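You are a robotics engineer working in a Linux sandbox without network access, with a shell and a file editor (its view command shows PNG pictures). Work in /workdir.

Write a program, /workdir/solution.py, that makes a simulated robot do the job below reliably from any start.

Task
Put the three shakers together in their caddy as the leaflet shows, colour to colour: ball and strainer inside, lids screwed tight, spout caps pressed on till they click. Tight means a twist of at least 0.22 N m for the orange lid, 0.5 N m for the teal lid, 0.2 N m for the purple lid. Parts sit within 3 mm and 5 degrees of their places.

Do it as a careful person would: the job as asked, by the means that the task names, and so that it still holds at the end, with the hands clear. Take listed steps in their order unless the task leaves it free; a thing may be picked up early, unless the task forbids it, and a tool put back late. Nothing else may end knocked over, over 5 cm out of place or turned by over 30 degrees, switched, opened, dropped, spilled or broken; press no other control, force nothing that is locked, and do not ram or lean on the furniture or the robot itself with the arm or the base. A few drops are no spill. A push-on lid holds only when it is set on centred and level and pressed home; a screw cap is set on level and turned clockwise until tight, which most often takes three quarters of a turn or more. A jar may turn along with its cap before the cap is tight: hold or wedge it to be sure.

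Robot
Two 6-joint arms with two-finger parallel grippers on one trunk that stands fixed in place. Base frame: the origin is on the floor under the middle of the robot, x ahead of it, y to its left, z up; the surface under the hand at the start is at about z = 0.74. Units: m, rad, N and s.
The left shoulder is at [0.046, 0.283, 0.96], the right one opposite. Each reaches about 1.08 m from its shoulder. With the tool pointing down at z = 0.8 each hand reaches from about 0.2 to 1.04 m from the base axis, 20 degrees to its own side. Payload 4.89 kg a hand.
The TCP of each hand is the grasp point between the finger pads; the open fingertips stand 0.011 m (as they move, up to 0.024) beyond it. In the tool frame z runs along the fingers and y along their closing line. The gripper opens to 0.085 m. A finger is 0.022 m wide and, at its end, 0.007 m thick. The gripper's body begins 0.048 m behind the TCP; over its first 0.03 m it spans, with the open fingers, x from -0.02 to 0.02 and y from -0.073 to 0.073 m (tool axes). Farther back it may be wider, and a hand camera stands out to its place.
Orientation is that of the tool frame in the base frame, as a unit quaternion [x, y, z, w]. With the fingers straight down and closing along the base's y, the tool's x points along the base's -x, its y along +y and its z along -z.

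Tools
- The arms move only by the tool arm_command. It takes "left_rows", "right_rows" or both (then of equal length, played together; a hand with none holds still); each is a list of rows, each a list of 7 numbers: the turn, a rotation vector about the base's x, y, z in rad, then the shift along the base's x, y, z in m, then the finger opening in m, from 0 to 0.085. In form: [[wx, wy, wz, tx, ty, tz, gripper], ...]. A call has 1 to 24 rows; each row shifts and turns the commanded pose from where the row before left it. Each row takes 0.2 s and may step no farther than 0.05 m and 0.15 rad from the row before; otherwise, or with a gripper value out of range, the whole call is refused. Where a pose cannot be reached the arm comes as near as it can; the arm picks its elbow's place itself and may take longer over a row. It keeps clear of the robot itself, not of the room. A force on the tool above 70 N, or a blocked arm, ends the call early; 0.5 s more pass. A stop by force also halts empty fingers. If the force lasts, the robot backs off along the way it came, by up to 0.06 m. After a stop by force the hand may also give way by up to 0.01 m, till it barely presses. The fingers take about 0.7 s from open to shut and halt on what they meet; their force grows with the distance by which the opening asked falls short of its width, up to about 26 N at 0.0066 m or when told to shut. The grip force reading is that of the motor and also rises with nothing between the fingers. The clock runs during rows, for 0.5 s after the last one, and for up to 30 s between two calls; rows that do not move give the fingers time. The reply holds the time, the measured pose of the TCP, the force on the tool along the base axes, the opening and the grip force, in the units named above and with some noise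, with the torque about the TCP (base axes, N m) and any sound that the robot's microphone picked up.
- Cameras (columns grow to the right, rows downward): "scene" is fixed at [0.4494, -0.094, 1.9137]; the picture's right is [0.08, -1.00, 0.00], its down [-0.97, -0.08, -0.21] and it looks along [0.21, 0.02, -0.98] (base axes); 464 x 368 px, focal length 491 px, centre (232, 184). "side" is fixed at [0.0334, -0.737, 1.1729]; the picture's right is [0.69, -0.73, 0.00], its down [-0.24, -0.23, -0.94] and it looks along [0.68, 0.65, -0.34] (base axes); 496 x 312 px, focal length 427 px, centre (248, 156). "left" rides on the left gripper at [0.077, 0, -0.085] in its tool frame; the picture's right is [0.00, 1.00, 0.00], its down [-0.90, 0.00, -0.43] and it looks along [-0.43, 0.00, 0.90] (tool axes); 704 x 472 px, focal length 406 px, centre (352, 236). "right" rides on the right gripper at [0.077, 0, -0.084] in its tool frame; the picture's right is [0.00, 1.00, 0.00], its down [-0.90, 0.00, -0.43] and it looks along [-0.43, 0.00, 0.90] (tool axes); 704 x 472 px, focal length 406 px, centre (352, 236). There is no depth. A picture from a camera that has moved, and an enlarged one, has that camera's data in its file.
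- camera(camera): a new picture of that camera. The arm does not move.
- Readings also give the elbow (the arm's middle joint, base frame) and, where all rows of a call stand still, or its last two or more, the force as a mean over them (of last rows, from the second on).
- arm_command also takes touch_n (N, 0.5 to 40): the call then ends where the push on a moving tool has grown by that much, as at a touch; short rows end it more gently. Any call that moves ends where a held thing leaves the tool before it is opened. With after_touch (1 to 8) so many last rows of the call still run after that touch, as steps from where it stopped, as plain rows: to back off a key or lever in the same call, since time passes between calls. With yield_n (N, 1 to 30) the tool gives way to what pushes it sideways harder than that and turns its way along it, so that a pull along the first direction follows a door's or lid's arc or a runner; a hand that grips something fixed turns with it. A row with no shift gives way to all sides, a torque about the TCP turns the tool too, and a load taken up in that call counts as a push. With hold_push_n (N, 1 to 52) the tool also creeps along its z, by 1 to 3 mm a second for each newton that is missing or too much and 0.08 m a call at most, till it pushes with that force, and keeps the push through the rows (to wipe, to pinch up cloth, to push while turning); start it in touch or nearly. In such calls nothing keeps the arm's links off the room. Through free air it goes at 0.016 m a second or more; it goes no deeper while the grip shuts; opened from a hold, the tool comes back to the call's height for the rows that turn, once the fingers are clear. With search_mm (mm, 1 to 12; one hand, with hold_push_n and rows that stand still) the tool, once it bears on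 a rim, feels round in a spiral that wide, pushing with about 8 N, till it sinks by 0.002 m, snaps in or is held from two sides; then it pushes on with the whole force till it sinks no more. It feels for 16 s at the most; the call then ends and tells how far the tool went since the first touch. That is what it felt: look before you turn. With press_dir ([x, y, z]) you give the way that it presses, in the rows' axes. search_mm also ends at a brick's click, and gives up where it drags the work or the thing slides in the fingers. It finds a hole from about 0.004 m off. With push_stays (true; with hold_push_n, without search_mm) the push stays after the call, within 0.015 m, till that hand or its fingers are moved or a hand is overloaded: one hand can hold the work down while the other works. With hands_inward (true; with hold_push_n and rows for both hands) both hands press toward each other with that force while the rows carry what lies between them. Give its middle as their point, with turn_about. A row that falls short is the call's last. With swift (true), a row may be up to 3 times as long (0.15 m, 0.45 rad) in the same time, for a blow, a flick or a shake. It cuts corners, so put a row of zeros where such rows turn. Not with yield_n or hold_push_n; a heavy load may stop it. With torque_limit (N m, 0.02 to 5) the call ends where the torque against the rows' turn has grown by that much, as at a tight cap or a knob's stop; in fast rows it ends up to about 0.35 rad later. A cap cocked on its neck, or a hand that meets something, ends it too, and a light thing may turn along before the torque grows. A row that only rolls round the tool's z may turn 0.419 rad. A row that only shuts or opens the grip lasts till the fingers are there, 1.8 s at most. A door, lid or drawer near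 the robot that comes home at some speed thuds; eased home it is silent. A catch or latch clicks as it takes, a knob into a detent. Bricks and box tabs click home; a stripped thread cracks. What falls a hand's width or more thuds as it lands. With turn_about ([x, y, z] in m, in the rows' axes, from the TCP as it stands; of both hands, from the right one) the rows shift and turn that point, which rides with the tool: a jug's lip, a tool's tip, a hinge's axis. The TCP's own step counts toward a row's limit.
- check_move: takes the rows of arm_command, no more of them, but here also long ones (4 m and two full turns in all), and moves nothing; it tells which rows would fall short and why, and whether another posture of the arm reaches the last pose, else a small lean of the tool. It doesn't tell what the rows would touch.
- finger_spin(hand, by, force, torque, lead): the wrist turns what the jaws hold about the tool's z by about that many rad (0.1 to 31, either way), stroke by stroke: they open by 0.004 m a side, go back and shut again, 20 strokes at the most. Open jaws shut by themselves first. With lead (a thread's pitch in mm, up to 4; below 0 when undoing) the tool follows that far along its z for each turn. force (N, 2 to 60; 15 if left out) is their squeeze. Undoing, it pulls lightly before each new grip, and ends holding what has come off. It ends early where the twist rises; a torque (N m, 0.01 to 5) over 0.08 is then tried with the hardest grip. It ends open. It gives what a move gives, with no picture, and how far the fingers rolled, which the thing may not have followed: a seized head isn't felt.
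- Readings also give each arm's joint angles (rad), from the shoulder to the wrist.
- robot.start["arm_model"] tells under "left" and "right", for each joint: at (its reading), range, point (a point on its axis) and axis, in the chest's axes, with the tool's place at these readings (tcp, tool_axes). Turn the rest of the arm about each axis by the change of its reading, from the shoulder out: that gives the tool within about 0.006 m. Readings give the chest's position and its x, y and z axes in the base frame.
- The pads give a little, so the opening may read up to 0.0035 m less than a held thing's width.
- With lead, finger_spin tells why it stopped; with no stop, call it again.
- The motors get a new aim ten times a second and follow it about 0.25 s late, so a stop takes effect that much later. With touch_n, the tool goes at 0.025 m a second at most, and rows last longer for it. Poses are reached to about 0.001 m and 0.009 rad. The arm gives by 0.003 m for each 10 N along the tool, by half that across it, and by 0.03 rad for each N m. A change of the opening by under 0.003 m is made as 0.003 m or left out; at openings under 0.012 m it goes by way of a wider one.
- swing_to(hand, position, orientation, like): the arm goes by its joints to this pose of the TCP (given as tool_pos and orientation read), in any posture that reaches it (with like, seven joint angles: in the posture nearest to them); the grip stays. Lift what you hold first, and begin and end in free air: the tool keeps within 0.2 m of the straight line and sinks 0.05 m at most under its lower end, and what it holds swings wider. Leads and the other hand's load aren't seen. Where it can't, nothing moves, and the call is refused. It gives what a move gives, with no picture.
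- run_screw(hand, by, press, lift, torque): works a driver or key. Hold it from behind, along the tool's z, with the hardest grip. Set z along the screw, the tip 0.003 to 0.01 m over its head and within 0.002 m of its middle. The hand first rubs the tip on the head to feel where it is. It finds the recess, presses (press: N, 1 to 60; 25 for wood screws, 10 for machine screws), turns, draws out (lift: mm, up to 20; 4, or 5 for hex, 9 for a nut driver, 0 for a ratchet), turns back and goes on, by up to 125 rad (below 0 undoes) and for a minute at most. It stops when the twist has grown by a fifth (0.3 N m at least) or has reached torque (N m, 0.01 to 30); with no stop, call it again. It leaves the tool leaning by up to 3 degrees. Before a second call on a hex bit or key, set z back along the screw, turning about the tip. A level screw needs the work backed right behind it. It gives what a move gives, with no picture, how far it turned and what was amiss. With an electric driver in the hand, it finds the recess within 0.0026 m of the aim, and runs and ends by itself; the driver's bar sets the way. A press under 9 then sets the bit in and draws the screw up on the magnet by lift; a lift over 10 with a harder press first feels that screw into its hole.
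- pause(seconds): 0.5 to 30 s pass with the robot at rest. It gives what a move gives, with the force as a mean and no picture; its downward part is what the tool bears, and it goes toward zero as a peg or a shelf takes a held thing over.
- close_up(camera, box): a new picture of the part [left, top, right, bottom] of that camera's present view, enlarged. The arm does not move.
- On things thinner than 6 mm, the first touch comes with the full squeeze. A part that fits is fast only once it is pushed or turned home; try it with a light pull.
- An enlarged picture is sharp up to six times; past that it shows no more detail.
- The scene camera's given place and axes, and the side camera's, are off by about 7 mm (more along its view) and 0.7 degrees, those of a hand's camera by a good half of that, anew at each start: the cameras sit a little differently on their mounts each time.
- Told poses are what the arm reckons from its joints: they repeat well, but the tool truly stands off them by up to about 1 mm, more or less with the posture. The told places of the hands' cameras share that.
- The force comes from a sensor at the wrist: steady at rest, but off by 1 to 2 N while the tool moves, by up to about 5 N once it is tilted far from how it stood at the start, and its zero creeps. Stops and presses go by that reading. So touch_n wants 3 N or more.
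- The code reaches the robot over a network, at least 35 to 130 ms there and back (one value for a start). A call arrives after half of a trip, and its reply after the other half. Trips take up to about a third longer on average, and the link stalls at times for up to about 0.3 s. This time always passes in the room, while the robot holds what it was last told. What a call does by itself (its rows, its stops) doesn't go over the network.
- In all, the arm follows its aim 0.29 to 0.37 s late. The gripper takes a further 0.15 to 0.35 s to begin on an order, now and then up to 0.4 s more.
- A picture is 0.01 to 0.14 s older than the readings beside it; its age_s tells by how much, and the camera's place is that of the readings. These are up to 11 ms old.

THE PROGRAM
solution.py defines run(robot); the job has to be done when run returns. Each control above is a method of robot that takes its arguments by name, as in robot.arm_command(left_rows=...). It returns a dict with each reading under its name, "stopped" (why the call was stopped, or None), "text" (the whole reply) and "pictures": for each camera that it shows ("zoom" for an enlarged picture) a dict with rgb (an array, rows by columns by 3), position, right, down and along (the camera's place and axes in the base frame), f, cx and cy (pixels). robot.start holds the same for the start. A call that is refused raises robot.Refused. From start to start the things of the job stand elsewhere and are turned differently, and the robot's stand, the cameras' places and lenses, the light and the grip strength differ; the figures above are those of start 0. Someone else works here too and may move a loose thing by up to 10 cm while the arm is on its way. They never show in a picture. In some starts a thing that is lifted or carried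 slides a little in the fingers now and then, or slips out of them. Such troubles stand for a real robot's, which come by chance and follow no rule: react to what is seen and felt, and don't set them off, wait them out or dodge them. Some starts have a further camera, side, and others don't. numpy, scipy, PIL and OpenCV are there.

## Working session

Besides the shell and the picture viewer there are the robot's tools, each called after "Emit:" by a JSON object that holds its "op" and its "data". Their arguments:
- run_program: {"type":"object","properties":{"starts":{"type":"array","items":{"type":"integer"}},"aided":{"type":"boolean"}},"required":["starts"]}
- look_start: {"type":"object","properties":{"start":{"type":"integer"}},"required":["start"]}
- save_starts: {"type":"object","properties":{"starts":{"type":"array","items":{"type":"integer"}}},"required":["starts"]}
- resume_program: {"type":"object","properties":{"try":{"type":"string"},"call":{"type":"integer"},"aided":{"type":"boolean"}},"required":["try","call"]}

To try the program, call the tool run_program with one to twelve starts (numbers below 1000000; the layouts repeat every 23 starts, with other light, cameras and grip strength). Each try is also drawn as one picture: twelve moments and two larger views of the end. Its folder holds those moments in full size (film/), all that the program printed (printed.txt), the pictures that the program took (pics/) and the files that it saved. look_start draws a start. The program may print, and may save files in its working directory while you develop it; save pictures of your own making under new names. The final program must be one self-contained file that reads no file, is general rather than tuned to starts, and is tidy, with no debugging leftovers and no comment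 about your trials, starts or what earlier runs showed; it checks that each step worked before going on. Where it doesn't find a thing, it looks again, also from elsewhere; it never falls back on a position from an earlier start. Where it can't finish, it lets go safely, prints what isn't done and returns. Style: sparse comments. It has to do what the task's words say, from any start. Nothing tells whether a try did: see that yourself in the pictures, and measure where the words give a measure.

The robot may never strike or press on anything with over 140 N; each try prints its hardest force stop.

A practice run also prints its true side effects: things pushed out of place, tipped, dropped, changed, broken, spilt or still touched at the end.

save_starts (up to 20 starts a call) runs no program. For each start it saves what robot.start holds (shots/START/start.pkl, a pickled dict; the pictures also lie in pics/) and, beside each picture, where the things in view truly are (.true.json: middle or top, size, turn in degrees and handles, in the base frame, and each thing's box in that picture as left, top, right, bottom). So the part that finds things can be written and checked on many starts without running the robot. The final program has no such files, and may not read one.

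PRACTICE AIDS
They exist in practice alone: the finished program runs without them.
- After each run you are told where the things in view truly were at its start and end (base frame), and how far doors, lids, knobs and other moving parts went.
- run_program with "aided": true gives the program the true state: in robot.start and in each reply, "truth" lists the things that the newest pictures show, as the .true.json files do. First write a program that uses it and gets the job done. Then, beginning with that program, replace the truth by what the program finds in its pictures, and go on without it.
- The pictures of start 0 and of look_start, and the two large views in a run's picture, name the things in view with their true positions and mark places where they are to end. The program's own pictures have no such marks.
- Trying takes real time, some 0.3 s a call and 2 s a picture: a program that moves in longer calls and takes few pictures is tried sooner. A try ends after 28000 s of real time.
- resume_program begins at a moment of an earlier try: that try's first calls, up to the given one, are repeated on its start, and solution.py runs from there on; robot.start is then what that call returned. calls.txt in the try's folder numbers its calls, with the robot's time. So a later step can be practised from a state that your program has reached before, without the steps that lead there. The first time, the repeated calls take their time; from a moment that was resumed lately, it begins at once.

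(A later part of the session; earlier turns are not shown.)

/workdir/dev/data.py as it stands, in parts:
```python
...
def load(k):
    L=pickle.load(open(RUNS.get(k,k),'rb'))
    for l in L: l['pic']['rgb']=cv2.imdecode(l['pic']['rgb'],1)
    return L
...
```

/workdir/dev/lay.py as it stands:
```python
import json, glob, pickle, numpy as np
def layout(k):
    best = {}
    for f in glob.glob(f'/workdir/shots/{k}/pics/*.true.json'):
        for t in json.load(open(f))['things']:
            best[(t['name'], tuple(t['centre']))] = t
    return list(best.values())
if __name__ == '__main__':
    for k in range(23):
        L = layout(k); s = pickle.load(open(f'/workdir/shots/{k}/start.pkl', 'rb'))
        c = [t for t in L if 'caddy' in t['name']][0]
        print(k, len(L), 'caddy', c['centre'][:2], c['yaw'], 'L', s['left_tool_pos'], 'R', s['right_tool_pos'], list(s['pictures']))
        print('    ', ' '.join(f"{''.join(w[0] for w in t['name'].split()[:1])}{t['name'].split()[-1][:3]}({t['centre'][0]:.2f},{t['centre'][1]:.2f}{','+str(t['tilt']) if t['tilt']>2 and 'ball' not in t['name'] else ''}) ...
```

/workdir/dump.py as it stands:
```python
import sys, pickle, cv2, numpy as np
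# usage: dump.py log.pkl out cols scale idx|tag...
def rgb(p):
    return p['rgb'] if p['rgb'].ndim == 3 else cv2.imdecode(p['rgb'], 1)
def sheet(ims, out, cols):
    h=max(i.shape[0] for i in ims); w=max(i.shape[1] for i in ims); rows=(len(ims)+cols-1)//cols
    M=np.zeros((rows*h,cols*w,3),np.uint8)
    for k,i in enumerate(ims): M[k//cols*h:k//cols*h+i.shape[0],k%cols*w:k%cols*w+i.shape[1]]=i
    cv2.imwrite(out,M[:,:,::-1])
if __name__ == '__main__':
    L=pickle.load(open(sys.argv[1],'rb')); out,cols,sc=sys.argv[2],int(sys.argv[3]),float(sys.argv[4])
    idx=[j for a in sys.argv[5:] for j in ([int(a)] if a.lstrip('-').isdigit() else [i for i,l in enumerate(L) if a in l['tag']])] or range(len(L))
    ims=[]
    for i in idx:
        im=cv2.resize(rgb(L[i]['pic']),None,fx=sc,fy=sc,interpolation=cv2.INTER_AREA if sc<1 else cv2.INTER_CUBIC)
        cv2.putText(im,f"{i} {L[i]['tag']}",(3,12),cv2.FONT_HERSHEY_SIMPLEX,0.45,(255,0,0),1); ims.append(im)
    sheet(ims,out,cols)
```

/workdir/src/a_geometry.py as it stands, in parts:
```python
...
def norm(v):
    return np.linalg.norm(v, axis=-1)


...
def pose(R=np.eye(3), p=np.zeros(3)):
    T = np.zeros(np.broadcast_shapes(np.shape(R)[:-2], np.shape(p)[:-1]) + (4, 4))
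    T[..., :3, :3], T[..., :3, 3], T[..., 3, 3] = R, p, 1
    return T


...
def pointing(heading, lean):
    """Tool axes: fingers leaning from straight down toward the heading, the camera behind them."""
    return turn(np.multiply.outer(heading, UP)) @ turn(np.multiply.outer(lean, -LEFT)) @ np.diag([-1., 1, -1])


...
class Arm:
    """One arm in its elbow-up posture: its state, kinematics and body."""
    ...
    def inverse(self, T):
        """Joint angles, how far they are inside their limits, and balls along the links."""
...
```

```bash
cd /workdir; cat src/e_job.py
```

```text
# ---------------------------------------------------------------- handling

# Ways to hold a part: its width there, the middle of that stretch along its axis, how far past that middle the
# fingertips may go, how far they pass the axis, the largest angle between tool and axis (degrees), and a cost.
GRIPS = {
    'cup': [(0.053, 0, -0.023, 0.012, 180, 0), (0.052, 0, -0.034, 0.006, 180, 0.4), (0.053, 0, 0.005, 0.01, 180, 0.6)],
    'ball': [(0.0296, 0, 0.009, 0.009, 50, 0), (0.0296, 0, 0.005, 0.005, 50, 0.4)],
    'strainer': [(0.0127, 0.005, 0.004, 0.004, 30, 0), (0.053, -0.002, 0.01, 0.007, 180, 0.6), (0.053, -0.002, 0.006, 0.004, 180, 0.9)],
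    'lid': [(0.0606, -0.007, 0.0085, 0.009, 180, 0), (0.0606, -0.007, 0.004, 0.005, 180, 0.4)],
    'cap': [(0.0255, 0, 0.0055, 0.006, 180, 0), (0.0255, 0, 0.0055, 0.002, 180, 0.2), (0.0255, 0, 0.003, 0.002, 180, 0.5)]}
STRAIGHT, LEANS = np.radians(22), np.radians([-58, 45])
TOPPLE = {'cup': 0.03, 'ball': np.pi, 'strainer': 0.85, 'lid': 0.75, 'cap': 0.3}
SLUMP = {'cup': np.pi / 2, 'ball': 0, 'strainer': 2.6, 'lid': 2.58, 'cap': np.pi / 2}
HOVER = 0.07


def upright(R, held, p):
    """The tool pose, nearest to the axes R, that has the held thing upright at p."""
    R = frame(np.zeros(3), R @ held.axis)[:3, :3].T @ R
    return pose(R, p - R @ held.p)


def about(T, p, angles):
    """T turned about the vertical through p."""
    return pose(turn(np.multiply.outer(angles, UP)), p) @ shifted(T, -p)


def crowding(gap):
    return np.where(gap > 0.001, 40 * np.clip(0.015 - gap, 0, None) + 400 * np.clip(0.005 - gap, 0, None), np.inf)


class Handler(Watcher):
    """Picks parts up however they lie, and stands them upright if need be."""

    def plan_grasp(self, arm, thing, near=None):
        """The best grasp as cost, tool pose, opening and width; with near, only among those turned about like it."""
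        room, base = self.room(arm, [thing]), frame(thing.p, thing.axis)
        leans = np.radians([0, *(k * a for a in (10, 20, 30, 40, 50, 60, 75, 90, 105, 120, 135, 150, 165) for k in (1, -1)), 180])
        lean, heading = (x.ravel() for x in np.meshgrid(leans, np.radians(np.arange(0, 360, 10)) + np.arctan2(*thing.axis[1::-1])))
        R = base[:3, :3] @ pointing(heading, lean)
        slope = angle(R[:, :, 2], -UP)
        tilt = np.maximum(lean - LEANS[1], LEANS[0] - lean).clip(0)
        again = np.where(tilt < TOPPLE[thing.kind], 3 + tilt, 6) * (abs(lean) > STRAIGHT) * (thing.kind != 'ball')
        outward = np.arctan2(*(thing.p - arm.base)[1::-1])
        effort = again + 1.2 * np.minimum(abs(lean), 1) + 0.4 * slope + 0.15 * angle(R[:, :, 1], turn(outward * UP) @ LEFT)
        allowed = (slope < 1.08) & (True if near is None else (R * near[:3, :3]).sum((1, 2)) > 2.85)
        best = np.inf, None, None, None
        for (width, middle, past, over, steepest, extra), (play, tight) in itertools.product(GRIPS[thing.kind], ((0.016, 0), (0.007, 0.4))):
            order = np.argsort(effort)
            order = order[(allowed & (abs(lean) <= np.radians(steepest) + 1e-6))[order]]
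            for i in np.array_split(order, 1 + len(order) // 40):
                if not len(i) or effort[i[0]] + extra + tight > best[0]:
                    break
                along = middle + np.where(abs(lean[i]) < 1.6, 1, -1) * (over * abs(np.cos(lean[i])) + 0.011 * abs(np.sin(lean[i])) - past)
                T = pose(R[i], thing.p + np.outer(along, thing.axis) + (over - fingertip(width)) * R[i, :, 2])
                coming = np.array([shifted(T, -back * R[i, :, 2]) for back in (0, 0.02, 0.045, HOVER)])
                going = np.array([shifted(T, up * UP) for up in (0, 0.03, 0.06)])
                gap = np.minimum(self.gaps(arm, coming, room, width + play).min(0), self.gaps(arm, going, room, width).min(0))
                cost = effort[i] + extra + tight + crowding(gap) + 3 * np.clip(0.25 - arm.inverse(T)[1], 0, None)
                if cost.min() < best[0]:
                    best = cost.min(), T[cost.argmin()], width + play, width
        return best

    def pick(self, arm, thing):
        views = self.study(arm, thing)
        self.refine(views, thing)
        _, T, opening, width = self.plan_grasp(arm, thing)
        if T is None:
            raise Trouble(f'there is no room to grasp the {thing}')
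        self.grip(arm, opening)
        self.travel(arm, shifted(T, -HOVER * T[:3, 2]))
        view = self.photo(arm)
        self.notice(view)
        if thing not in self.loose or not self.refine([*views, view], thing):
            raise Trouble(f'the {thing} has moved')
        _, T, opening, width = self.plan_grasp(arm, thing, T)
        if T is None:
            raise Trouble(f'there is no room to grasp the {thing}')
        self.grip(arm, opening)
        self.move(arm, shifted(T, -(HOVER - 0.015) * T[:3, 2]))
        if self.feel(arm, T, 6) and norm(arm.at[:3, 3] - T[:3, 3]) > 0.003:
            self.withdraw(arm)
            raise Trouble(f'the fingers met something on their way to the {thing}')
        self.grip(arm, 0)
        if not -0.012 < arm.width - width < 0.004:
            self.grip(arm, opening)
            self.withdraw(arm)
            raise Trouble(f'the fingers missed the {thing}')
        self.forget(thing)
        local = np.linalg.inv(arm.at) @ thing.T
        arm.held = thing.at(frame(local[:3, 3] * [1, 0, 1], unit(local[:3, 2] * [1, 0, 1])))
        self.move(arm, [shifted(arm.at, up * UP) for up in (0.01, 0.06)], np.array([0.04, 0.1]))
        self.examine(arm, self.photo(arm))

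    def release(self, arm, play=0.012):
        arm.held = None
        self.grip(arm, arm.width + play)
        self.withdraw(arm, 0.05)

    def set_down(self, arm):
        """Sets the held thing on a free spot: upright if the hand can lean that far, else ready to be stood up."""
        held, room = arm.held, self.room(arm)
        lean = np.arctan2(held.axis[0], -held.axis[2])
        stances = [(abs(tilt), tilt) for tilt in (lean - np.clip(lean, *(LEANS * k)) for k in (1, 0.85, 0.6)) if abs(tilt) < TOPPLE[held.kind]]
        stances += [(3, tilt) for tilt in SLUMP[held.kind] * np.array([1, -1])] + [(6, lean)]
        places = [(x, y, MAT) for x in (-0.07, 0.06) for y in (-0.36, -0.28, -0.21, 0.21, 0.28, 0.36)]
        places += [(x, y, TABLE) for x in (-0.21, -0.27) for y in np.linspace(-0.42, 0.42, 9)]
        places = mapped(self.mat, np.array(places))
        free = Room(furniture(None, None)[0], [solid for thing in self.things for solid in thing.solids()], (np.zeros((1, 3)), 0))
        space = free.clearance(places[:, None] + 0.04 * UP, np.zeros(1)) - np.hypot(held.shape.radius, held.shape.half)
        places, space, best = places[space > 0.01], space[space > 0.01], (np.inf, None, 0)
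        for effort, tilt in stances:
            if effort > best[0]:
                continue
            R = pointing(np.radians(np.arange(0, 360, 20)), np.array((lean - tilt + np.pi) % (2 * np.pi) - np.pi))
            axes = R @ held.axis
            T = pose(R, places[:, None] + np.outer(held.shape.below(axes), UP) - R @ held.p)
            leaving = np.array([T, shifted(T, -0.05 * R[:, :, 2])])
            gap = np.minimum(self.gaps(arm, leaving, room, arm.width + 0.014).min(0), self.gaps(arm, shifted(T, 0.04 * UP), room, arm.width, True))
            cost = effort + crowding(gap) + (norm(places - arm.at[:3, 3]) + 15 * np.clip(0.06 - space, 0, None))[:, None]
            cost += 3 * np.clip(0.3 - arm.inverse(T.reshape(-1, 4, 4))[1], 0, None).reshape(cost.shape)
            if effort > 2:
                cost += angle(axes * [1, 1, 0], (arm.base - places)[:, None] * [1, 1, 0])
            if cost.size and cost.min() < best[0]:
                best = cost.min(), T.reshape(-1, 4, 4)[cost.argmin()], effort
        _, T, effort = best
        if T is None:
            raise Trouble(f'there is no room to set the {held} down')
        self.travel(arm, shifted(T, 0.04 * UP))
        self.move(arm, shifted(T, 0.012 * UP))
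        self.feel(arm, shifted(T, -0.005 * UP), 3.5, 0.012)
        thing = held.at(arm.at @ held.T)
        if effort < 2:
            thing.T = pose(p=thing.p + UP * (held.shape.half - held.shape.below(thing.axis)))
        self.loose.append(thing)
        self.release(arm, 0.014)


# ---------------------------------------------------------------- the job

# Heights of each part's middle over that of its well: where it begins to enter, where it first rests, and its place.
HEIGHTS = {'cup': (0.07, 0.04, 0.04), 'ball': (0.109, 0.109, 0.004), 'strainer': (0.106, 0.098, 0.098),
           'lid': (0.12, 0.112, 0.1055), 'cap': (0.137, 0.125, 0.124)}
TIGHT = {'orange': 0.22, 'teal': 0.5, 'purple': 0.2}
STEPS = ('cup', 'ball', 'strainer', 'lid', 'twist', 'cap', 'click')


class Job(Handler):
    def seat(self, colour, kind, stage):
        """Where the part's middle belongs at this stage, centred on what carries it."""
        shaker = self.shakers[colour]
        under = shaker[{'cup': 'well', 'cap': 'lid'}.get(kind, 'cup')]
        return np.r_[under.p[:2], shaker['well'].p[2] + HEIGHTS[kind][stage]]

    def fetch(self, kind, colours):
        """Picks up the handiest loose part of the kind, and gives the arm that holds it."""
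        self.search()
        options = [(self.plan_grasp(arm, thing)[0] + 2 * max(0, arm.side * (self.mat[1, 3] - thing.p[1])) + thing.failures, arm, thing)
                   for thing in self.loose if thing.kind == kind and (kind in PLAIN or thing.colour in colours) for arm in self.arms]
        if not options:
            return None
        _, arm, thing = min(options, key=lambda option: (option[0], option[2].failures, norm(option[2].p - option[1].base)))
        thing.failures += 1
        self.pick(arm, thing)
        return arm

    def aim(self, arm, colour):
        """Carries the held part over its shaker, and measures both in one picture."""
        held, shaker = arm.held, self.shakers[colour]
        entry, rest = (self.seat(colour, held.kind, stage) for stage in (0, 1))
        headings = np.radians(np.arange(-120, 121, 15))
        T = about(upright(pointing(0., 0.), held, rest), rest, headings)
        over = shifted(T, entry - rest + 0.03 * UP - 0.035 * unit(T[:, :3, 0] * [1, 1, 0]))
        leaving = np.array([T, shifted(T, -0.05 * T[:, :3, 2])])
        gap = np.minimum(self.gaps(arm, leaving, self.room(arm, list(shaker.values())), arm.width + 0.012).min(0),
                         self.gaps(arm, over, self.room(arm), arm.width, True))
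        cost = crowding(gap) + 0.3 * abs(headings)
        if cost.min() == np.inf:
            raise Trouble(f'there is no room to put the {held} in')
        self.travel(arm, over[cost.argmin()])
        view = self.photo(arm)
        thing = self.examine(arm, view)
        if not self.follow_caddy(view, [thing]):
            self.locate_caddy(arm)
            return False
        under = shaker[{'cup': 'well', 'cap': 'lid'}.get(held.kind, 'cup')]
        trial = under.at(under.T)
        fit([view], [trial], (0.0015, 0.0015, 1e-4, 1e-4, 1e-4, 1e-4), [thing, *(x for x in self.things if x is not under)], (4, 2.5, 2))
        if trial.share > 0.4:
            under.T = pose(under.T[:3, :3], [*trial.p[:2], under.p[2]])
        return True

    def lower(self, arm, colour):
        """Lowers the held part into its place, and tells whether it got there."""
        held = arm.held
        entry, rest = (self.seat(colour, held.kind, stage) for stage in (0, 1))
        self.move(arm, [upright(arm.at[:3, :3], held, entry + up * UP) for up in (0.025, 0.008)], 0.06)
        self.examine(arm, self.photo(arm))
        self.move(arm, upright(arm.at[:3, :3], held, entry + 0.004 * UP), 0.03)
        if held.kind == 'ball':
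            tips = arm.at[2, 3] - fingertip(arm.width)
            self.move(arm, shifted(arm.at, UP * (self.shakers[colour]['cup'].p[2] + SHAPES['cup'].half + 0.004 - tips)), 0.03)
            return True
        self.feel(arm, shifted(arm.at, UP * (rest[2] - entry[2] - 0.008)), 4, 0.015)
        if (arm.at @ held.T)[2, 3] < rest[2] + 0.003:
            return True
        self.move(arm, upright(arm.at[:3, :3], held, entry + 0.025 * UP), 0.05)
        return False

    def press(self, arm, force):
        """Presses straight down in small steps, eases off again, and tells whether there was a click."""
        before, clicked = arm.force[2], False
        for _ in range(14):
            reply = self.command(arm, [[0, 0, 0, 0, 0, -0.0015]])
            clicked = 'snap' in reply['text'] or 'click' in reply['text']
            if clicked or reply['stopped'] or arm.force[2] - before > force:
                break
        self.command(arm, [[0, 0, 0, 0, 0, 0.00045 * np.clip(arm.force[2] - before, 0, 40)]])
        return clicked

    def confirm(self, arm, colour, part):
        """Looks whether the part sits in its place. One that is found elsewhere counts as loose again."""
        shaker, kind = self.shakers[colour], part.kind
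        shaker.pop(kind, None)
        low, high = (self.seat(colour, kind, stage) for stage in (2, 1))
        part.T, others = pose(p=low if kind == 'ball' else (low + high) / 2), self.things
        if kind == 'ball':
            for view in self.looks(arm, low, [(0.27, 0, 3)]):
                floor = low + 0.013 * np.array(directions(90, 12) + directions(30, 6))
                if view.read(view.mask('yellow'), view.pixels(floor)).mean() > 0.15:
                    shaker[kind] = part
            self.last_seen = low
            return kind in shaker
        views = []
        for view in self.looks(arm, part.p, ((0.21, 0, 40), (0.21, 50, 40), (0.21, -50, 40))):
            views.append(view)
            trials = [part.at(frame(part.p + up * UP, axis)) for up in (0, 0.008) for axis in (UP, *directions(14, 4))]
            best = identify(views, trials[:1 if len(views) == 1 else None], others)
            if best.share > 0.5 and best.tilt < 0.08 and norm((best.p - low)[:2]) < 0.003 and low[2] - 0.0025 < best.p[2] < high[2] + 0.0025:
                part.T = pose(p=[*best.p[:2], np.clip(best.p[2], low[2], high[2])])
                shaker[kind] = part
                return True
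        if views and best.share > 0.5:
            self.loose.append(best)
        self.last_seen = low
        return False

    def add(self, kind, colours):
        """Puts one part of the kind into one of these shakers, or brings it nearer to that. False if none is to be found."""
        arm = self.fetch(kind, colours)
        if arm is None:
            return False
        held = arm.held
        if angle(held.axis, -UP) > STRAIGHT + 0.1 or kind == 'strainer' and arm.width > 0.02:
            self.set_down(arm)
            return True
        colour = max(colours, key=lambda one: (one == held.colour, norm(self.shakers[one]['well'].p - arm.at[:3, 3])))
        if not any(self.aim(arm, colour) and self.lower(arm, colour) for _ in range(4)):
            raise Trouble(f'the {held} does not go in')
        clicked = kind == 'cap' and self.press(arm, 24)
        self.release(arm, 0.009 if kind == 'ball' else 0.012)
        if not self.confirm(arm, colour, held):
            raise Trouble(f'the {held} does not sit in its place')
        self.loose = [thing for thing in self.loose if not thing.like(held) or kind in PLAIN and any(kind not in x for x in self.shakers.values())]
        if clicked:
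            self.shakers[colour]['click'] = True
        return True

    def centre(self, arm, colour, view):
        """Measures the lid between the open fingers and sets the hand on its axis."""
        lid = self.shakers[colour]['lid']
        trial = lid.at(lid.T)
        if fit([view], [trial], (0.002, 0.002, 0.004, 0.02, 0.02, 0.02), [x for x in self.caddy if x is not lid]) < 0.45:
            raise Trouble(f'the {lid} is not where it should be')
        lid.T = pose(p=trial.p)
        return pose(pointing(np.arctan2(-arm.at[0, 1], arm.at[1, 1]), 0.), lid.p + 0.004 * UP)

    def roll(self, arm, by, **options):
        count = 1 + int(abs(by) / 0.4)
        return self.command(arm, np.tile([0, 0, by / count, 0, 0, 0], (count, 1)), **options)

    def run_down(self, arm, colour):
        """Turns the lid clockwise in long strokes until it is down, or the cup turns along. Ends open round the lid."""
        lid, limit = self.shakers[colour]['lid'], arm.limits[5, 1] - 0.1
        self.grip(arm, 0.071)
        self.travel(arm, pose(pointing(0., 0.), lid.p + 0.06 * UP))
        if self.feel(arm, self.centre(arm, colour, self.photo(arm)), 6):
            raise Trouble(f'the fingers met something on their way to the {lid}')
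        for _ in range(4):
            if lid.p[2] < self.seat(colour, 'lid', 2)[2] + 0.0008:
                break
            self.roll(arm, arm.inverse(arm.at[None])[0][0, 5] * -arm.side + limit)
            self.move(arm, self.centre(arm, colour, self.photo(arm)))
            self.grip(arm, 0)
            stopped = self.roll(arm, -2 * limit, hold_push_n=5, torque_limit=0.3)['stopped']
            self.grip(arm, 0.071)
            self.centre(arm, colour, self.photo(arm))
            if stopped:
                break
        self.roll(arm, arm.inverse(np.array([arm.at, pose(pointing(0., 0.), arm.at[:3, 3])]))[0][:, 5] @ [-arm.side, arm.side])

    def hold_cup(self, arm, colour):
        """Takes hold of the cup from the front, under the other hand."""
        shaker = self.shakers[colour]
        heading, lean = (x.ravel() for x in np.meshgrid(np.radians(np.arange(-30, 31, 5)), np.radians([48, 52, 56])))
        R = pointing(heading + np.arctan2(*shaker['well'].T[1::-1, 0]), lean)
        T = pose(R, shaker['cup'].p + 0.005 * UP - 0.008 * R[:, :, 2])
        coming = np.array([shifted(T, -back * R[:, :, 2]) for back in (0, 0.03, 0.06, 0.09)])
        cost = crowding(self.gaps(arm, coming, self.room(arm, list(shaker.values())), 0.067).min(0)) + abs(heading) - 2 * lean
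        if cost.min() == np.inf:
            raise Trouble(f'there is no room to hold the {colour} cup')
        self.grip(arm, 0.067)
        self.travel(arm, coming[3, cost.argmin()])
        before = shaker['cup'].p
        if not self.follow_caddy(self.photo(arm)) or self.feel(arm, shifted(T[cost.argmin()], shaker['cup'].p - before), 6):
            raise Trouble(f'the way to the {colour} cup is not free')
        self.grip(arm, 0)

    def twist(self, arm, colour):
        """Turns the lid in small steps against the held cup, and gives the highest twist."""
        wanted, most = TIGHT[colour] + 0.38, 0
        for _ in range(12):
            self.roll(arm, 0.45 - np.arctan2(-arm.at[0, 1], arm.at[1, 1]))
            self.move(arm, self.centre(arm, colour, self.photo(arm)))
            idle = arm.moment[2]
            self.grip(arm, 0)
            twist = most
            while most < wanted and np.arctan2(-arm.at[0, 1], arm.at[1, 1]) > -0.45:
                self.check(arm, self.roll(arm, -0.07 if twist < 0.15 else -np.clip((wanted - twist) / 14, 0.015, 0.04))['stopped'])
                twist = arm.moment[2] - idle
                most = max(most, twist)
            self.roll(arm, 0.03 * most)
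            self.grip(arm, 0.071)
            if most > TIGHT[colour] + 0.2:
                break
        return most

    def tighten(self, colour):
        top, side, lid = self.right, self.left, self.shakers[colour]['lid']
        if lid.p[2] > self.seat(colour, 'lid', 2)[2] + 0.002:
            self.run_down(top, colour)
            self.withdraw(top)
        try:
            self.hold_cup(side, colour)
            self.grip(top, 0.071)
            self.travel(top, pose(pointing(0., 0.), lid.p + 0.06 * UP), alone=False)
            try:
                if self.feel(top, self.centre(top, colour, self.photo(top)), 6):
                    raise Trouble(f'the fingers met something on their way to the {lid}')
                twist = self.twist(top, colour)
                self.centre(top, colour, self.photo(top))
            finally:
                self.grip(top, 0.071)
                self.withdraw(top)
                self.park(top)
        finally:
            self.grip(side, 0.067)
            self.withdraw(side, 0.09)
        if twist < TIGHT[colour] + 0.1 or lid.p[2] > self.seat(colour, 'lid', 2)[2] + 0.0025:
            raise Trouble(f'the {lid} is not down and tight')
        self.shakers[colour]['twist'] = twist

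    def click(self, colour):
        """Presses a cap home with the shut fingertips."""
        arm, cap = self.right, self.shakers[colour]['cap']
        top = pose(pointing(0., 0.), cap.p + UP * (cap.shape.half + fingertip(0)))
        self.grip(arm, 0)
        self.travel(arm, shifted(top, 0.02 * UP))
        clicked = self.feel(arm, shifted(top, -0.004 * UP), 4, 0.015) and self.press(arm, 32)
        self.withdraw(arm, 0.04)
        if not (self.confirm(arm, colour, cap) and clicked):
            raise Trouble(f'the {cap} has not clicked')
        self.shakers[colour]['click'] = True

    def recover(self):
        """Sets down what a hand still holds."""
        for arm in self.arms:
            if arm.held:
                self.command(arm, np.zeros((2, 6)))
                if arm.width > 0.006:
                    self.set_down(arm)
                else:
                    self.last_seen, arm.held = arm.at[:3, 3], None

    def attempt(self, action, *arguments):
        try:
            return action(*arguments)
        except (Trouble, self.robot.Refused, np.linalg.LinAlgError) as trouble:
            print(trouble)
            if action != self.recover:
                self.attempt(self.recover)

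    def work(self):
        for k, step in enumerate(STEPS):
            self.absent = set()
            for n in range(18 if step in PARTS else 6):
                colours = [colour for colour, shaker in self.shakers.items() if step not in shaker and all(x in shaker for x in STEPS[:k])]
                if not colours:
                    break
                if step not in PARTS:
                    self.attempt(self.tighten if step == 'twist' else self.click, colours[n % len(colours)])
                elif self.attempt(self.add, step, colours) is False:
                    break

    def finish(self):
        for arm in self.arms:
            self.attempt(self.park, arm)
        for colour in COLOURS:
            undone = [step for step in STEPS if step not in self.shakers.get(colour, ())]
            print(f'{colour} shaker:', 'not done: ' + ', '.join(undone) if undone else f'done, lid tight at {self.shakers[colour]["twist"]:.2f} N m')


def run(robot):
    job = Job(robot)
    job.attempt(job.survey)
    job.work()
    job.finish()
```

```bash
cd /workdir; cat dev/data.py; echo ------; cat dev/vis.py; echo ------; cat dev/collect_tail.py | head -80; echo -----; cat dev/mock.py; ls runs shots | head -80
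```

```text
import pickle, glob, cv2, numpy as np, sys
sys.path.insert(0,'/workdir'); sys.path.insert(0,'/workdir/dev')
from dump import sheet
from lay import layout
np.set_printoptions(precision=4,suppress=True,linewidth=200)
RUNS={int(f.split('start')[1].split('/')[0]):f for f in sorted(glob.glob('/workdir/runs/01[234]_start*/log.pkl'))}
def load(k):
    L=pickle.load(open(RUNS.get(k,k),'rb'))
    for l in L: l['pic']['rgb']=cv2.imdecode(l['pic']['rgb'],1)
    return L
def src(*names):
    return ''.join(open(f'/workdir/src/{n}.py').read() for n in names)
------
from data import *
exec(src('a_geometry','b_vision'))
class FakeArm:
    def __init__(s,name): s.name=name; s.mount=np.zeros(6)
def views(k, mounts=None):
    L=load(k); arms={h:FakeArm(h) for h in ('left','right')}
    if mounts:
        for h in arms: arms[h].mount=mounts[h].copy()
    V=[]
    for l in L:
        a=arms[l['cam']]; a.at=l['at']; a.width=l['width']; v=View(l['pic'],a); v.tag=l['tag']; v.rgb=l['pic']['rgb']; v.at=l['at']; v.log=l; V.append(v)
    return V,arms
def draw(v,things,c=None,r=None,size=380,others=(),text=''):
    if c is None: s=1.; M=np.array([[1.,0,0],[0,1,0]]); wh=tuple(v.size)
    else:
        u=v.pixels(np.array(c)); s=size/(2*r*v.f/norm(c-v.eye)); M=np.array([[s,0,size/2-s*u[0]],[0,s,size/2-s*u[1]]]); wh=(size,size)
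    im=v.rgb.copy(); im[(v.fingers>0)&(cv2.erode(v.fingers,np.ones((3,3)))==0)]=(255,0,255)
    im=cv2.warpAffine(im,M,tuple(map(int,wh)),flags=cv2.INTER_CUBIC)
    for t in things:
        R=v.edges(t,2,[*others,*things])
        for p,row in zip(v.pixels(R[:,:3])@M[:,:2].T+M[:,2],R):
            sup=row[8]*np.exp(-.5*(row[6]/.8)**2)
            cv2.circle(im,tuple(int(x*8) for x in p),10 if row[7]==1 else 6,(0,255,0) if sup>.4 else (255,0,0),-1,cv2.LINE_AA,3)
    cv2.putText(im,text,(3,12),0,.42,(255,255,0),1,cv2.LINE_AA)
    return im
------


import pickle, time
class Lump:
    def __init__(s, t): s.t = t
    def solids(s):
        c, (a, b, h) = s.t['centre'], s.t['size']
        if 'caddy' in s.t['name']: return [box(c, (.042, .14, .018))]
        lo, hi = s.t['foot_top_z']
        r = .062 if 'cup' in s.t['name'] and s.t['tilt'] > 45 else a / 2 + .003
        return [(pose(p=[c[0], c[1], (lo + hi) / 2]), (r, r, (hi - lo) / 2), r)]

def run(robot):
    m = Mover(robot); log = []; t0 = time.time()
    truth = {(t['name'], tuple(t['centre'])): t for t in robot.start['truth']}
    m.things = [Lump(t) for t in truth.values()]
    caddy = [t for t in truth.values() if 'caddy' in t['name']][0]; c = np.array(caddy['centre'])
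    def shot(arm, tag):
        r = robot.camera(camera=arm.name); p = dict(r['pictures'][arm.name]); p['rgb'] = cv2.imencode('.png', p['rgb'])[1]
        log.append(dict(tag=tag, cam=arm.name, pic=p, truth=r.get('truth'), at=arm.at, width=arm.width))
    def view(arm, target, distance, heading, pitch, tag):
        v = m.viewpoints(arm, np.array(target), distance, np.radians(heading), np.radians(pitch))
        if not v: print('no view', tag); return
        if v[0][0] > .3: print('  compromise', tag, round(v[0][0], 2))
        try: m.travel(arm, v[0][1])
        except Trouble as e: print(tag, e); return
        shot(arm, tag)
    m.station = c[:2]
    m.park(m.left)
    view(m.right, [.62, -.07, MAT], .45, 0, 36, 'first')
    for arm in (m.right, m.left):
        s = arm.side; m.park(m.other(arm))
        for dx in (.2, -.09): view(arm, [c[0] + dx, c[1] + s * .3, MAT], .43, 0, 36, f'survey {dx}')
        for heading, pitch, d in ((0, 45, .27), (-80, 25, .26), (0, 10, .24), (80, 25, .26)):
            view(arm, [c[0], c[1], .784], d, heading, pitch, 'cal')
        mine = [t for t in truth.values() if 'caddy' not in t['name'] and (('cup' in t['name'] or 'strainer' in t['name']) == (s > 0))]
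        for t in sorted(mine, key=lambda t: s * t['centre'][1]):
            p = np.array(t['centre']); top = t['foot_top_z'][1]
            if t['tilt'] > 5 and 'ball' not in t['name']: view(arm, p, .2, 50 * s, 45, 'side ' + t['name'])
            R = pointing(np.radians([0, 0, 40, -40, 0, 80, -80]), np.radians([0, 15, 15, 15, 30, 0, 0]))
            T = pose(R, np.r_[p[:2], top - .008] - .075 * R[:, :, 2])
            g = m.gaps(arm, T, m.room(arm), OPEN)[0]
            k = np.argmax(np.minimum(g, .02))
            if g[k] < .008: print('no hover', t['name'], g.round(3)); continue
            try: m.travel(arm, T[k]); shot(arm, 'hover ' + t['name'])
            except Trouble as e: print(t['name'], e)
    pickle.dump(log, open('log.pkl', 'wb')); print('real', round(time.time() - t0), len(log))
-----
import pickle, sys, numpy as np
sys.path.insert(0,'/workdir/dev'); from lay import layout
from scipy.spatial.transform import Rotation as Rot
class Mock:
    class Refused(Exception): pass
    def __init__(s,k):
        s.start=pickle.load(open(f'/workdir/shots/{k}/start.pkl','rb')); s.start['truth']=layout(k); s.st={k:v for k,v in s.start.items() if k not in('pictures',)}; s.t=0; s.calls=0
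    def arm_command(s,left_rows=None,right_rows=None,**k):
        for h,rows in (('left',left_rows),('right',right_rows)):
            if not rows: continue
            assert len(rows)<=24
            p=np.array(s.st[h+'_tool_pos']); R=Rot.from_quat(s.st[h+'_orientation'])
            for r in rows:
                assert np.linalg.norm(r[3:6])<=.05 and np.linalg.norm(r[:3])<=.419,r
                p=p+r[3:6]; R=Rot.from_rotvec(r[:3])*R
            s.st[h+'_tool_pos']=list(p); s.st[h+'_orientation']=list(R.as_quat()); s.st[h+'_gripper_width']=rows[-1][6]; s.t+=.2*len(rows)+.6
        s.calls+=1; return dict(s.st,stopped=None)
    def camera(s,camera): return dict(pictures={camera:dict(rgb=np.zeros((4,4,3),np.uint8))})
runs:
003_start0
004_start2
005_start2
006_start2
007_start2
008_start2
009_start2
010_start2
011_start2
012_start21
012_start6
013_start0
013_start1
013_start10
013_start11
013_start14
013_start17
013_start18
013_start4
013_start5
013_start9

shots:
0
1
10
11
12
13
14
15
16
17
18
19
2
20
21
22
3
4
5
6
7
8
9
```

```bash
cd /workdir; cat dev/lay.py; python -c "
import json
d=json.load(open('shots/2/pics/000_scene.true.json'))
print(json.dumps(d)[:2500])
"; cat runs/006_start2/calls.txt | head -20
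```

```text
import json, glob, pickle, numpy as np
def layout(k):
    best = {}
    for f in glob.glob(f'/workdir/shots/{k}/pics/*.true.json'):
        for t in json.load(open(f))['things']:
            best[(t['name'], tuple(t['centre']))] = t
    return list(best.values())
if __name__ == '__main__':
    for k in range(23):
        L = layout(k); s = pickle.load(open(f'/workdir/shots/{k}/start.pkl', 'rb'))
        c = [t for t in L if 'caddy' in t['name']][0]
        print(k, len(L), 'caddy', c['centre'][:2], c['yaw'], 'L', s['left_tool_pos'], 'R', s['right_tool_pos'], list(s['pictures']))
        print('    ', ' '.join(f"{''.join(w[0] for w in t['name'].split()[:1])}{t['name'].split()[-1][:3]}({t['centre'][0]:.2f},{t['centre'][1]:.2f}{','+str(t['tilt']) if t['tilt']>2 and 'ball' not in t['name'] else ''})" for t in sorted(L, key=lambda t: t['name'].split()[-1]) if 'caddy' not in t['name']))
{"time_s": 0.0, "things": [{"name": "shaker caddy", "centre": [0.584, -0.152, 0.766], "size": [0.28, 0.084, 0.036], "yaw": -91.0, "tilt": 0, "foot_top_z": [0.748, 0.784], "box": [157, 164, 258, 201]}, {"name": "orange shaker cup", "centre": [0.584, 0.24, 0.803], "size": [0.054, 0.054, 0.11], "yaw": 74.0, "tilt": 0, "foot_top_z": [0.748, 0.858], "box": [40, 178, 76, 207]}, {"name": "mixing ball", "centre": [0.518, -0.389, 0.763], "size": [0.03, 0.03, 0.03], "yaw": -104.0, "tilt": 0, "foot_top_z": [0.748, 0.778], "box": [290, 188, 301, 198]}, {"name": "white strainer", "centre": [0.525, 0.047, 0.759], "size": [0.053, 0.053, 0.022], "yaw": -55.0, "tilt": 0, "foot_top_z": [0.748, 0.77], "box": [128, 201, 147, 220]}, {"name": "teal shaker cup", "centre": [0.672, 0.253, 0.803], "size": [0.054, 0.054, 0.11], "yaw": 156.0, "tilt": 0, "foot_top_z": [0.748, 0.858], "box": [59, 163, 70, 177]},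 {"name": "mixing ball", "centre": [0.709, -0.412, 0.763], "size": [0.03, 0.03, 0.03], "yaw": -115.0, "tilt": 0, "foot_top_z": [0.748, 0.778], "box": [287, 123, 297, 134]}, {"name": "white strainer", "centre": [0.42, -0.027, 0.751], "size": [0.053, 0.053, 0.022], "yaw": -173.0, "tilt": 0, "foot_top_z": [0.74, 0.762], "box": [158, 236, 178, 256]}, {"name": "purple shaker cup", "centre": [0.658, 0.088, 0.803], "size": [0.054, 0.054, 0.11], "yaw": -53.0, "tilt": 0, "foot_top_z": [0.748, 0.858], "box": [107, 144, 129, 175]}, {"name": "mixing ball", "centre": [0.63, -0.415, 0.763], "size": [0.03, 0.03, 0.03], "yaw": 120.0, "tilt": 0, "foot_top_z": [0.748, 0.778], "box": [292, 149, 303, 159]}, {"name": "white strainer", "centre": [0.512, 0.154, 0.759], "size": [0.053, 0.053, 0.022], "yaw": 110.0, "tilt": 0, "foot_top_z": [0.748, 0.77], "box": [88, 210, 108, 230]}, {"name": "orange lid", "centre": [0.657, -0.49, 0.77], "size": [0.061, 0.061, 0.045], "yaw": -154.0, "tilt": 0, "foot_top_z": [0.748, 0.793], "box": [310, 131, 334, 154]}, {"name": "orange spout cap", "centre": [0.664, -0.235, 0.757], "size": [0.026, 0.026, 0.018], "yaw": 87.0, "tilt": 0, "foot_top_z": [0.748, 0.766], "box": [229, 146, 238, 156]}, {"name": "teal lid", "centre": [0.766, -0.52, 0.762], "size": [0.061, 0.061, 0.045], "yaw": -144.0, "tilt": 0, "foot_top_z": [0.74, 0.785], "box": [313, 96, 336, 119]}, {"name": "teal spout cap", "centre": [0.676, -0.337, 0.757], "size": [0.026, 0.026, 0.018], "yaw": -128.0, "tilt": 0, "foot_top_z": [0.748, 0.766], "box": [263, 138, 273, 148]}, {"name": "purple lid", "centre": [0.4
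1 2.0 s arm_command
2 3.5 s arm_command
3 5.7 s arm_command
4 7.2 s arm_command
5 7.3 s camera
6 10.1 s arm_command
7 11.6 s arm_command
8 11.7 s camera
9 14.5 s arm_command
10 14.6 s camera
11 14.7 s camera
12 16.2 s arm_command
13 17.5 s arm_command
14 17.6 s camera
15 17.7 s camera
16 19.8 s arm_command
17 21.4 s arm_command
18 22.9 s arm_command
19 23.0 s camera
20 24.5 s arm_command
```

```bash
cd /workdir; cat > dev/tail.py <<'EOF'


import pickle, time, traceback, functools
np.set_printoptions(precision=4, suppress=True, linewidth=200)
TRACE, DEPTH, REC = [], [0], [None]

def pack(r):
    r = dict(r); r['pictures'] = {k: {a: b for a, b in v.items() if a != 'rgb'} for k, v in r.get('pictures', {}).items()}
    return r

class Recorder:
    def __init__(s, robot):
        s.r, s.start, s.Refused, s.log, s.t, s.truth = robot, robot.start, robot.Refused, [('start', {}, pack(robot.start))], 0, None
    def __getattr__(s, name):
        def call(**k):
            try: r = getattr(s.r, name)(**k)
            except s.r.Refused as e:
                s.log.append((name, k, str(e))); raise
            s.log.append((name, k, pack(r))); s.t = r.get('t', s.t); s.truth = r.get('truth') or s.truth
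            if r.get('stopped'): note('   STOP', r['stopped'][:110])
            if 'heard' in r['text']: note('   HEARD', r['text'].split('heard')[1][:50].replace('\n', ' '))
            return r
        return call

def note(*a):
    TRACE.append(f'{len(REC[0].log) - 1:4d} {REC[0].t:6.1f} ' + '  ' * DEPTH[0] + ' '.join(map(str, a)))

def show(x):
    if isinstance(x, Thing):
        s = f'<{x} {x.p} tilt {np.degrees(x.tilt):.1f} sh {x.share:.2f}'
        near = [t for t in REC[0].truth or () if x.kind in t['name'].split()[-1] and norm(x.p - t['centre']) < .03]
        if near: s += f' err {np.round(1000 * (x.p - near[0]["centre"]), 1)} ttilt {near[0]["tilt"]}'
        return s + '>'
    if isinstance(x, Arm): return x.name
    if isinstance(x, View): return 'view'
    if isinstance(x, np.ndarray) and x.shape == (4, 4): return f'T{x[:3, 3]} z{np.round(x[:3, 2], 2)} y{np.round(x[:3, 1], 2)}'
    if isinstance(x, (list, tuple)): return '[' + ', '.join(map(show, x)) + ']'
    if isinstance(x, float): return f'{x:.4f}'
    return str(x)

def traced(cls, name, result=True):
    f = getattr(cls, name)
    def g(self, *a, **k):
        note(name, *map(show, a)); DEPTH[0] += 1
        try:
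            r = f(self, *a, **k)
            if r is not None and result: note('->', show(r))
            if name in ('survey', 'search'):
                if name == 'survey': note('mat', show(self.mat), 'leaflet', show(self.leaflet), 'mounts', self.left.mount, self.right.mount); [note(show(t)) for t in self.things]
                else: note('absent', self.absent)
            if name in ('study', 'confirm'): note('=', show(a[-1]))
            return r
        except Trouble as e:
            if not hasattr(e, 'seen'): e.seen = 1; note('!!!', e)
            raise
        finally: DEPTH[0] -= 1
    setattr(cls, name, g)

for name in TRACED if 'TRACED' in globals() else 'survey locate_caddy study examine pick set_down add aim lower press confirm centre run_down hold_cup twist tighten click follow_caddy forget'.split():
    if hasattr(Job, name): traced(Job, name, name != 'study')

main = run
def run(robot):
    rec = REC[0] = Recorder(robot); t0, c0 = time.time(), time.process_time()
    try: main(rec)
    except Exception: print(traceback.format_exc()[-1500:])
    print(f'[sim {rec.t:.0f} s, calls {len(rec.log)}, pictures {sum(x[0] == "camera" for x in rec.log)}, real {time.time() - t0:.0f} s, cpu {time.process_time() - c0:.0f} s]')
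    if not hasattr(robot, 'replay'):
        open('trace.txt', 'w').write('\n'.join(TRACE) + '\n'); pickle.dump(rec.log, open('log.pkl', 'wb'))
EOF
cat > build.sh <<'EOF'
#!/bin/bash
cd /workdir
cat src/a_geometry.py src/b_vision.py src/c_motion.py src/d_watch.py src/e_job.py > solution.py
[ "$1" = final ] || cat dev/tail.py ${2:-} >> solution.py
python -m py_compile solution.py && python -m pyflakes solution.py 2>/dev/null; wc -l solution.py
EOF
chmod +x build.sh; ./build.sh; python -c "import pyflakes" ; python - <<'EOF'
import pickle
s=pickle.load(open('/workdir/shots/2/start.pkl','rb'))
print(s.keys())
import sys; sys.path.insert(0,'/workdir')
import solution as S, numpy as np
for n in ('left','right'):
    a=S.Arm(n,s)
    for yaw in (0,.5):
        T=S.pose(S.pointing(yaw,0.),np.array([.65,-.05,.9]))
        print(n,yaw,a.inverse(T[None])[0], np.arctan2(-T[0,1],T[1,1]))
    print(a.limits)
EOF
```

```text
1450 solution.py
dict_keys(['stopped', 'text', 't', 'left_tool_pos', 'left_orientation', 'left_contact_force', 'left_moment', 'left_gripper_width', 'left_grip_force', 'left_joint angles', 'left_elbow', 'right_tool_pos', 'right_orientation', 'right_contact_force', 'right_moment', 'right_gripper_width', 'right_grip_force', 'right_joint angles', 'right_elbow', 'chest position', 'chest axes', 'pictures', 'arm_model'])
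left 0 [[0.494  0.708  1.2306 1.9386 1.5708 0.494 ]] -0.0
left 0.5 [[0.494  0.708  1.2306 1.9386 1.5708 0.994 ]] 0.5
[[-2.9071  2.9071]
 [-1.5981  1.8948]
 [ 0.3     2.8023]
 [-1.0919  4.7048]
 [ 0.4     2.7416]
 [-2.9943  2.9943]]
right 0 [[0.3667 0.5779 1.4531 2.031  1.5708 0.3667]] -0.0
right 0.5 [[ 0.3667  0.5779  1.4531  2.031   1.5708 -0.1333]] 0.5
[[-2.9071  2.9071]
 [-1.5981  1.8948]
 [ 0.3     2.8023]
 [-1.0919  4.7048]
 [ 0.4     2.7416]
 [-2.9943  2.9943]]Traceback (most recent call last):
  File "<string>", line 1, in <module>
    import pyflakes
ModuleNotFoundError: No module named 'pyflakes'
```

```bash
cd /workdir; sed -i 's/lean = np.arctan2(held.axis\[0\], -held.axis\[2\])/lean = np.arctan2(-held.axis[0], -held.axis[2])/' src/e_job.py; ./build.sh
```

```text
1450 solution.py
```

Emit:
{"op": "run_program", "data": {"starts": [2], "aided": true}}

```text
start 2: the program ran to its end; ended at 1924 s after 1079 calls; force stops 0; side effects: none; picture: runs/014_start2/film.png
truly, at the start (base frame, m): shaker caddy middle [0.584, -0.152, 0.766], turned -91.0 degrees; orange shaker cup middle [0.584, 0.24, 0.803], turned 74.0 degrees; mixing ball middle [0.518, -0.389, 0.763], turned -104.0 degrees; white strainer middle [0.525, 0.047, 0.759], turned -55.0 degrees; teal shaker cup middle [0.672, 0.253, 0.803], turned 156.0 degrees; mixing ball middle [0.709, -0.412, 0.763], turned -115.0 degrees; white strainer middle [0.42, -0.027, 0.751], turned -173.0 degrees; purple shaker cup middle [0.658, 0.088, 0.803], turned -53.0 degrees; mixing ball middle [0.63, -0.415, 0.763], turned 120.0 degrees; white strainer middle [0.512, 0.154, 0.759], turned 110.0 degrees; orange lid middle [0.657, -0.49, 0.77], turned -154.0 degrees; orange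 spout cap middle [0.664, -0.235, 0.757], turned 87.0 degrees; teal lid middle [0.766, -0.52, 0.762], turned -144.0 degrees; teal spout cap middle [0.676, -0.337, 0.757], turned -128.0 degrees; purple lid middle [0.493, -0.661, 0.762], turned -176.0 degrees; purple spout cap middle [0.538, -0.327, 0.757], turned -169.0 degrees
truly, at the end (base frame, m): shaker caddy middle [0.584, -0.155, 0.766], turned -91.0 degrees; orange shaker cup middle [0.587, -0.061, 0.809], turned -58.0 degrees; mixing ball middle [0.582, -0.257, 0.773], turned 108.0 degrees; white strainer middle [0.581, -0.251, 0.867], turned -159.0 degrees; teal shaker cup middle [0.585, -0.156, 0.809], turned 54.0 degrees; mixing ball middle [0.587, -0.067, 0.773], turned 92.0 degrees; white strainer middle [0.587, -0.061, 0.867], turned 94.0 degrees; purple shaker cup middle [0.582, -0.251, 0.809], turned -169.0 degrees; mixing ball middle [0.588, -0.161, 0.773], turned -13.0 degrees; white strainer middle [0.584, -0.156, 0.867], turned -5.0 degrees; orange lid middle [0.587, -0.061, 0.874], turned -117.0 degrees; orange spout cap middle [0.587, -0.061, 0.893], turned 22.0 degrees; teal lid middle [0.585, -0.156, 0.875], turned -107.0 degrees; teal spout cap middle [0.585, -0.156, 0.893], turned -18.0 degrees; purple lid middle [0.582, -0.251, 0.874], turned -115.0 degrees; purple spout cap middle [0.582, -0.251, 0.893], turned -16.0 degrees
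the teal cap does not go in
the teal cap is not seen well in the hand
the teal cap does not sit in its place
the purple cap does not go in
the purple cap does not sit in its place
the orange cap is not seen well in the hand
the orange cap is not seen well in the hand
the orange cap does not sit in its place
orange shaker: not done: cap, click
teal shaker: not done: cap, click
purple shaker: not done: cap, click
[sim 1924 s, calls 1080, pictures 337, real 2204 s, cpu 250 s]
```

```bash
cd /workdir; cut -c1-210 runs/014_start2/trace.txt | head -150
```

```text
cut: runs/014_start2/trace.txt: No such file or directory
```

View /workdir/runs/014_start2/film.png

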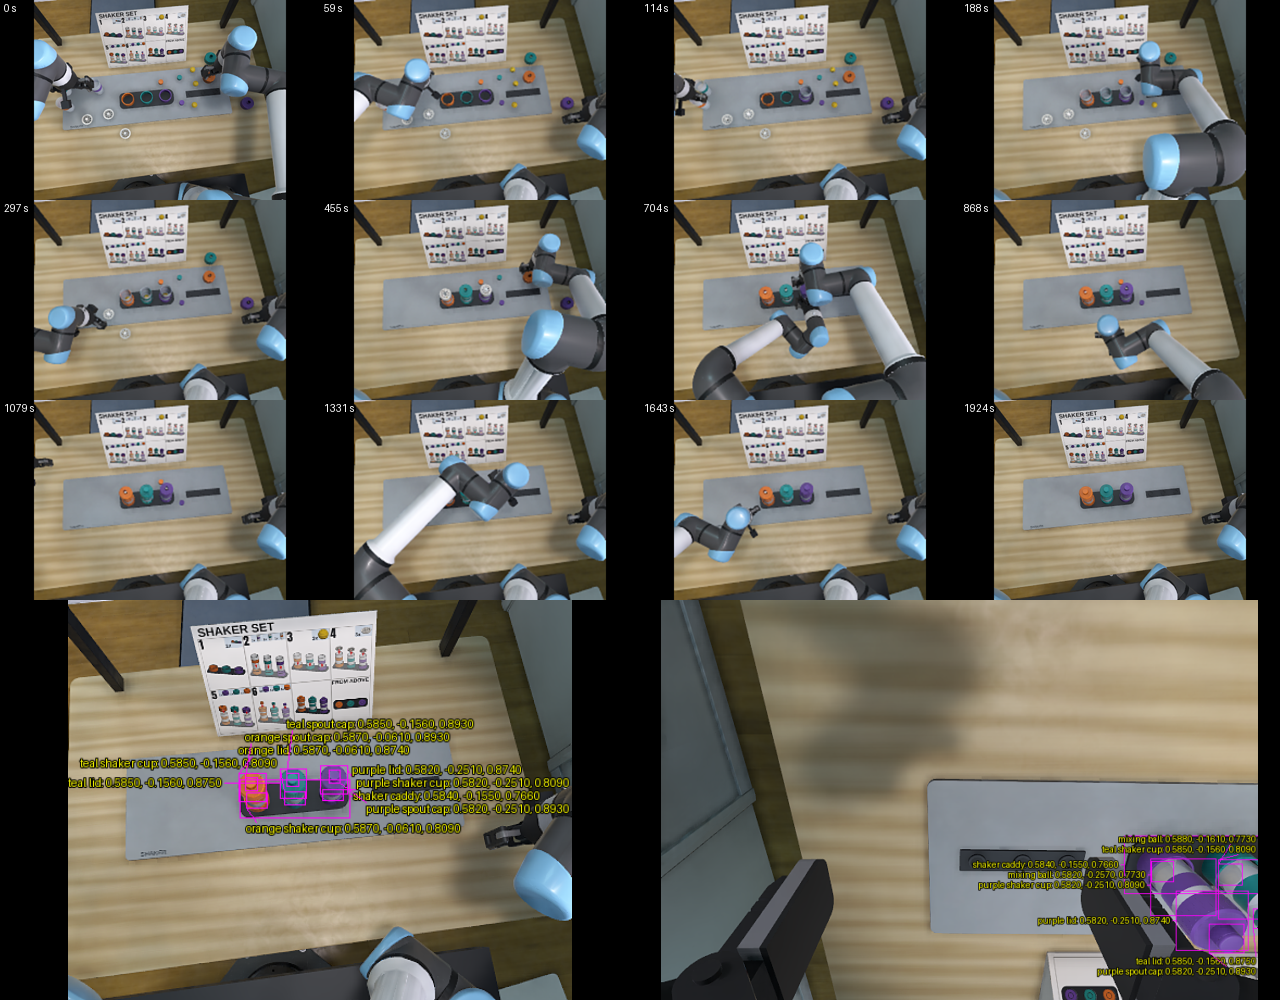

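```bash
cd /workdir; ls -la runs/014_start2 | head -20; ls runs/014_start2/pics | wc -l; ls runs/014_start2/pics | head -8; du -sh runs/014_start2; ls runs/013_start0
```

```text
total 1480
drwxr-xr-x  4 agent agent    4096 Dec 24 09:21 .
drwxr-xr-x 24 agent agent    4096 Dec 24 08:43 ..
-rw-r--r--  1 agent agent   24613 Jan  1  1970 calls.txt
drwxr-xr-x  2 agent agent    4096 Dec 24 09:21 film
-rw-r--r--  1 agent agent 1367504 Jan  1  1970 film.png
drwxr-xr-x  2 agent agent   24576 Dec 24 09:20 pics
-rw-r--r--  1 agent agent     478 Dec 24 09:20 printed.txt
-rw-r--r--  1 agent agent   76620 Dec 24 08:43 solution.py
682
000_left.json
000_left.png
000_right.json
000_right.png
000_scene.json
000_scene.png
000_side.json
000_side.png
140M	runs/014_start2
calls.txt
film
film.png
log.pkl
pics
printed.txt
solution.py
```

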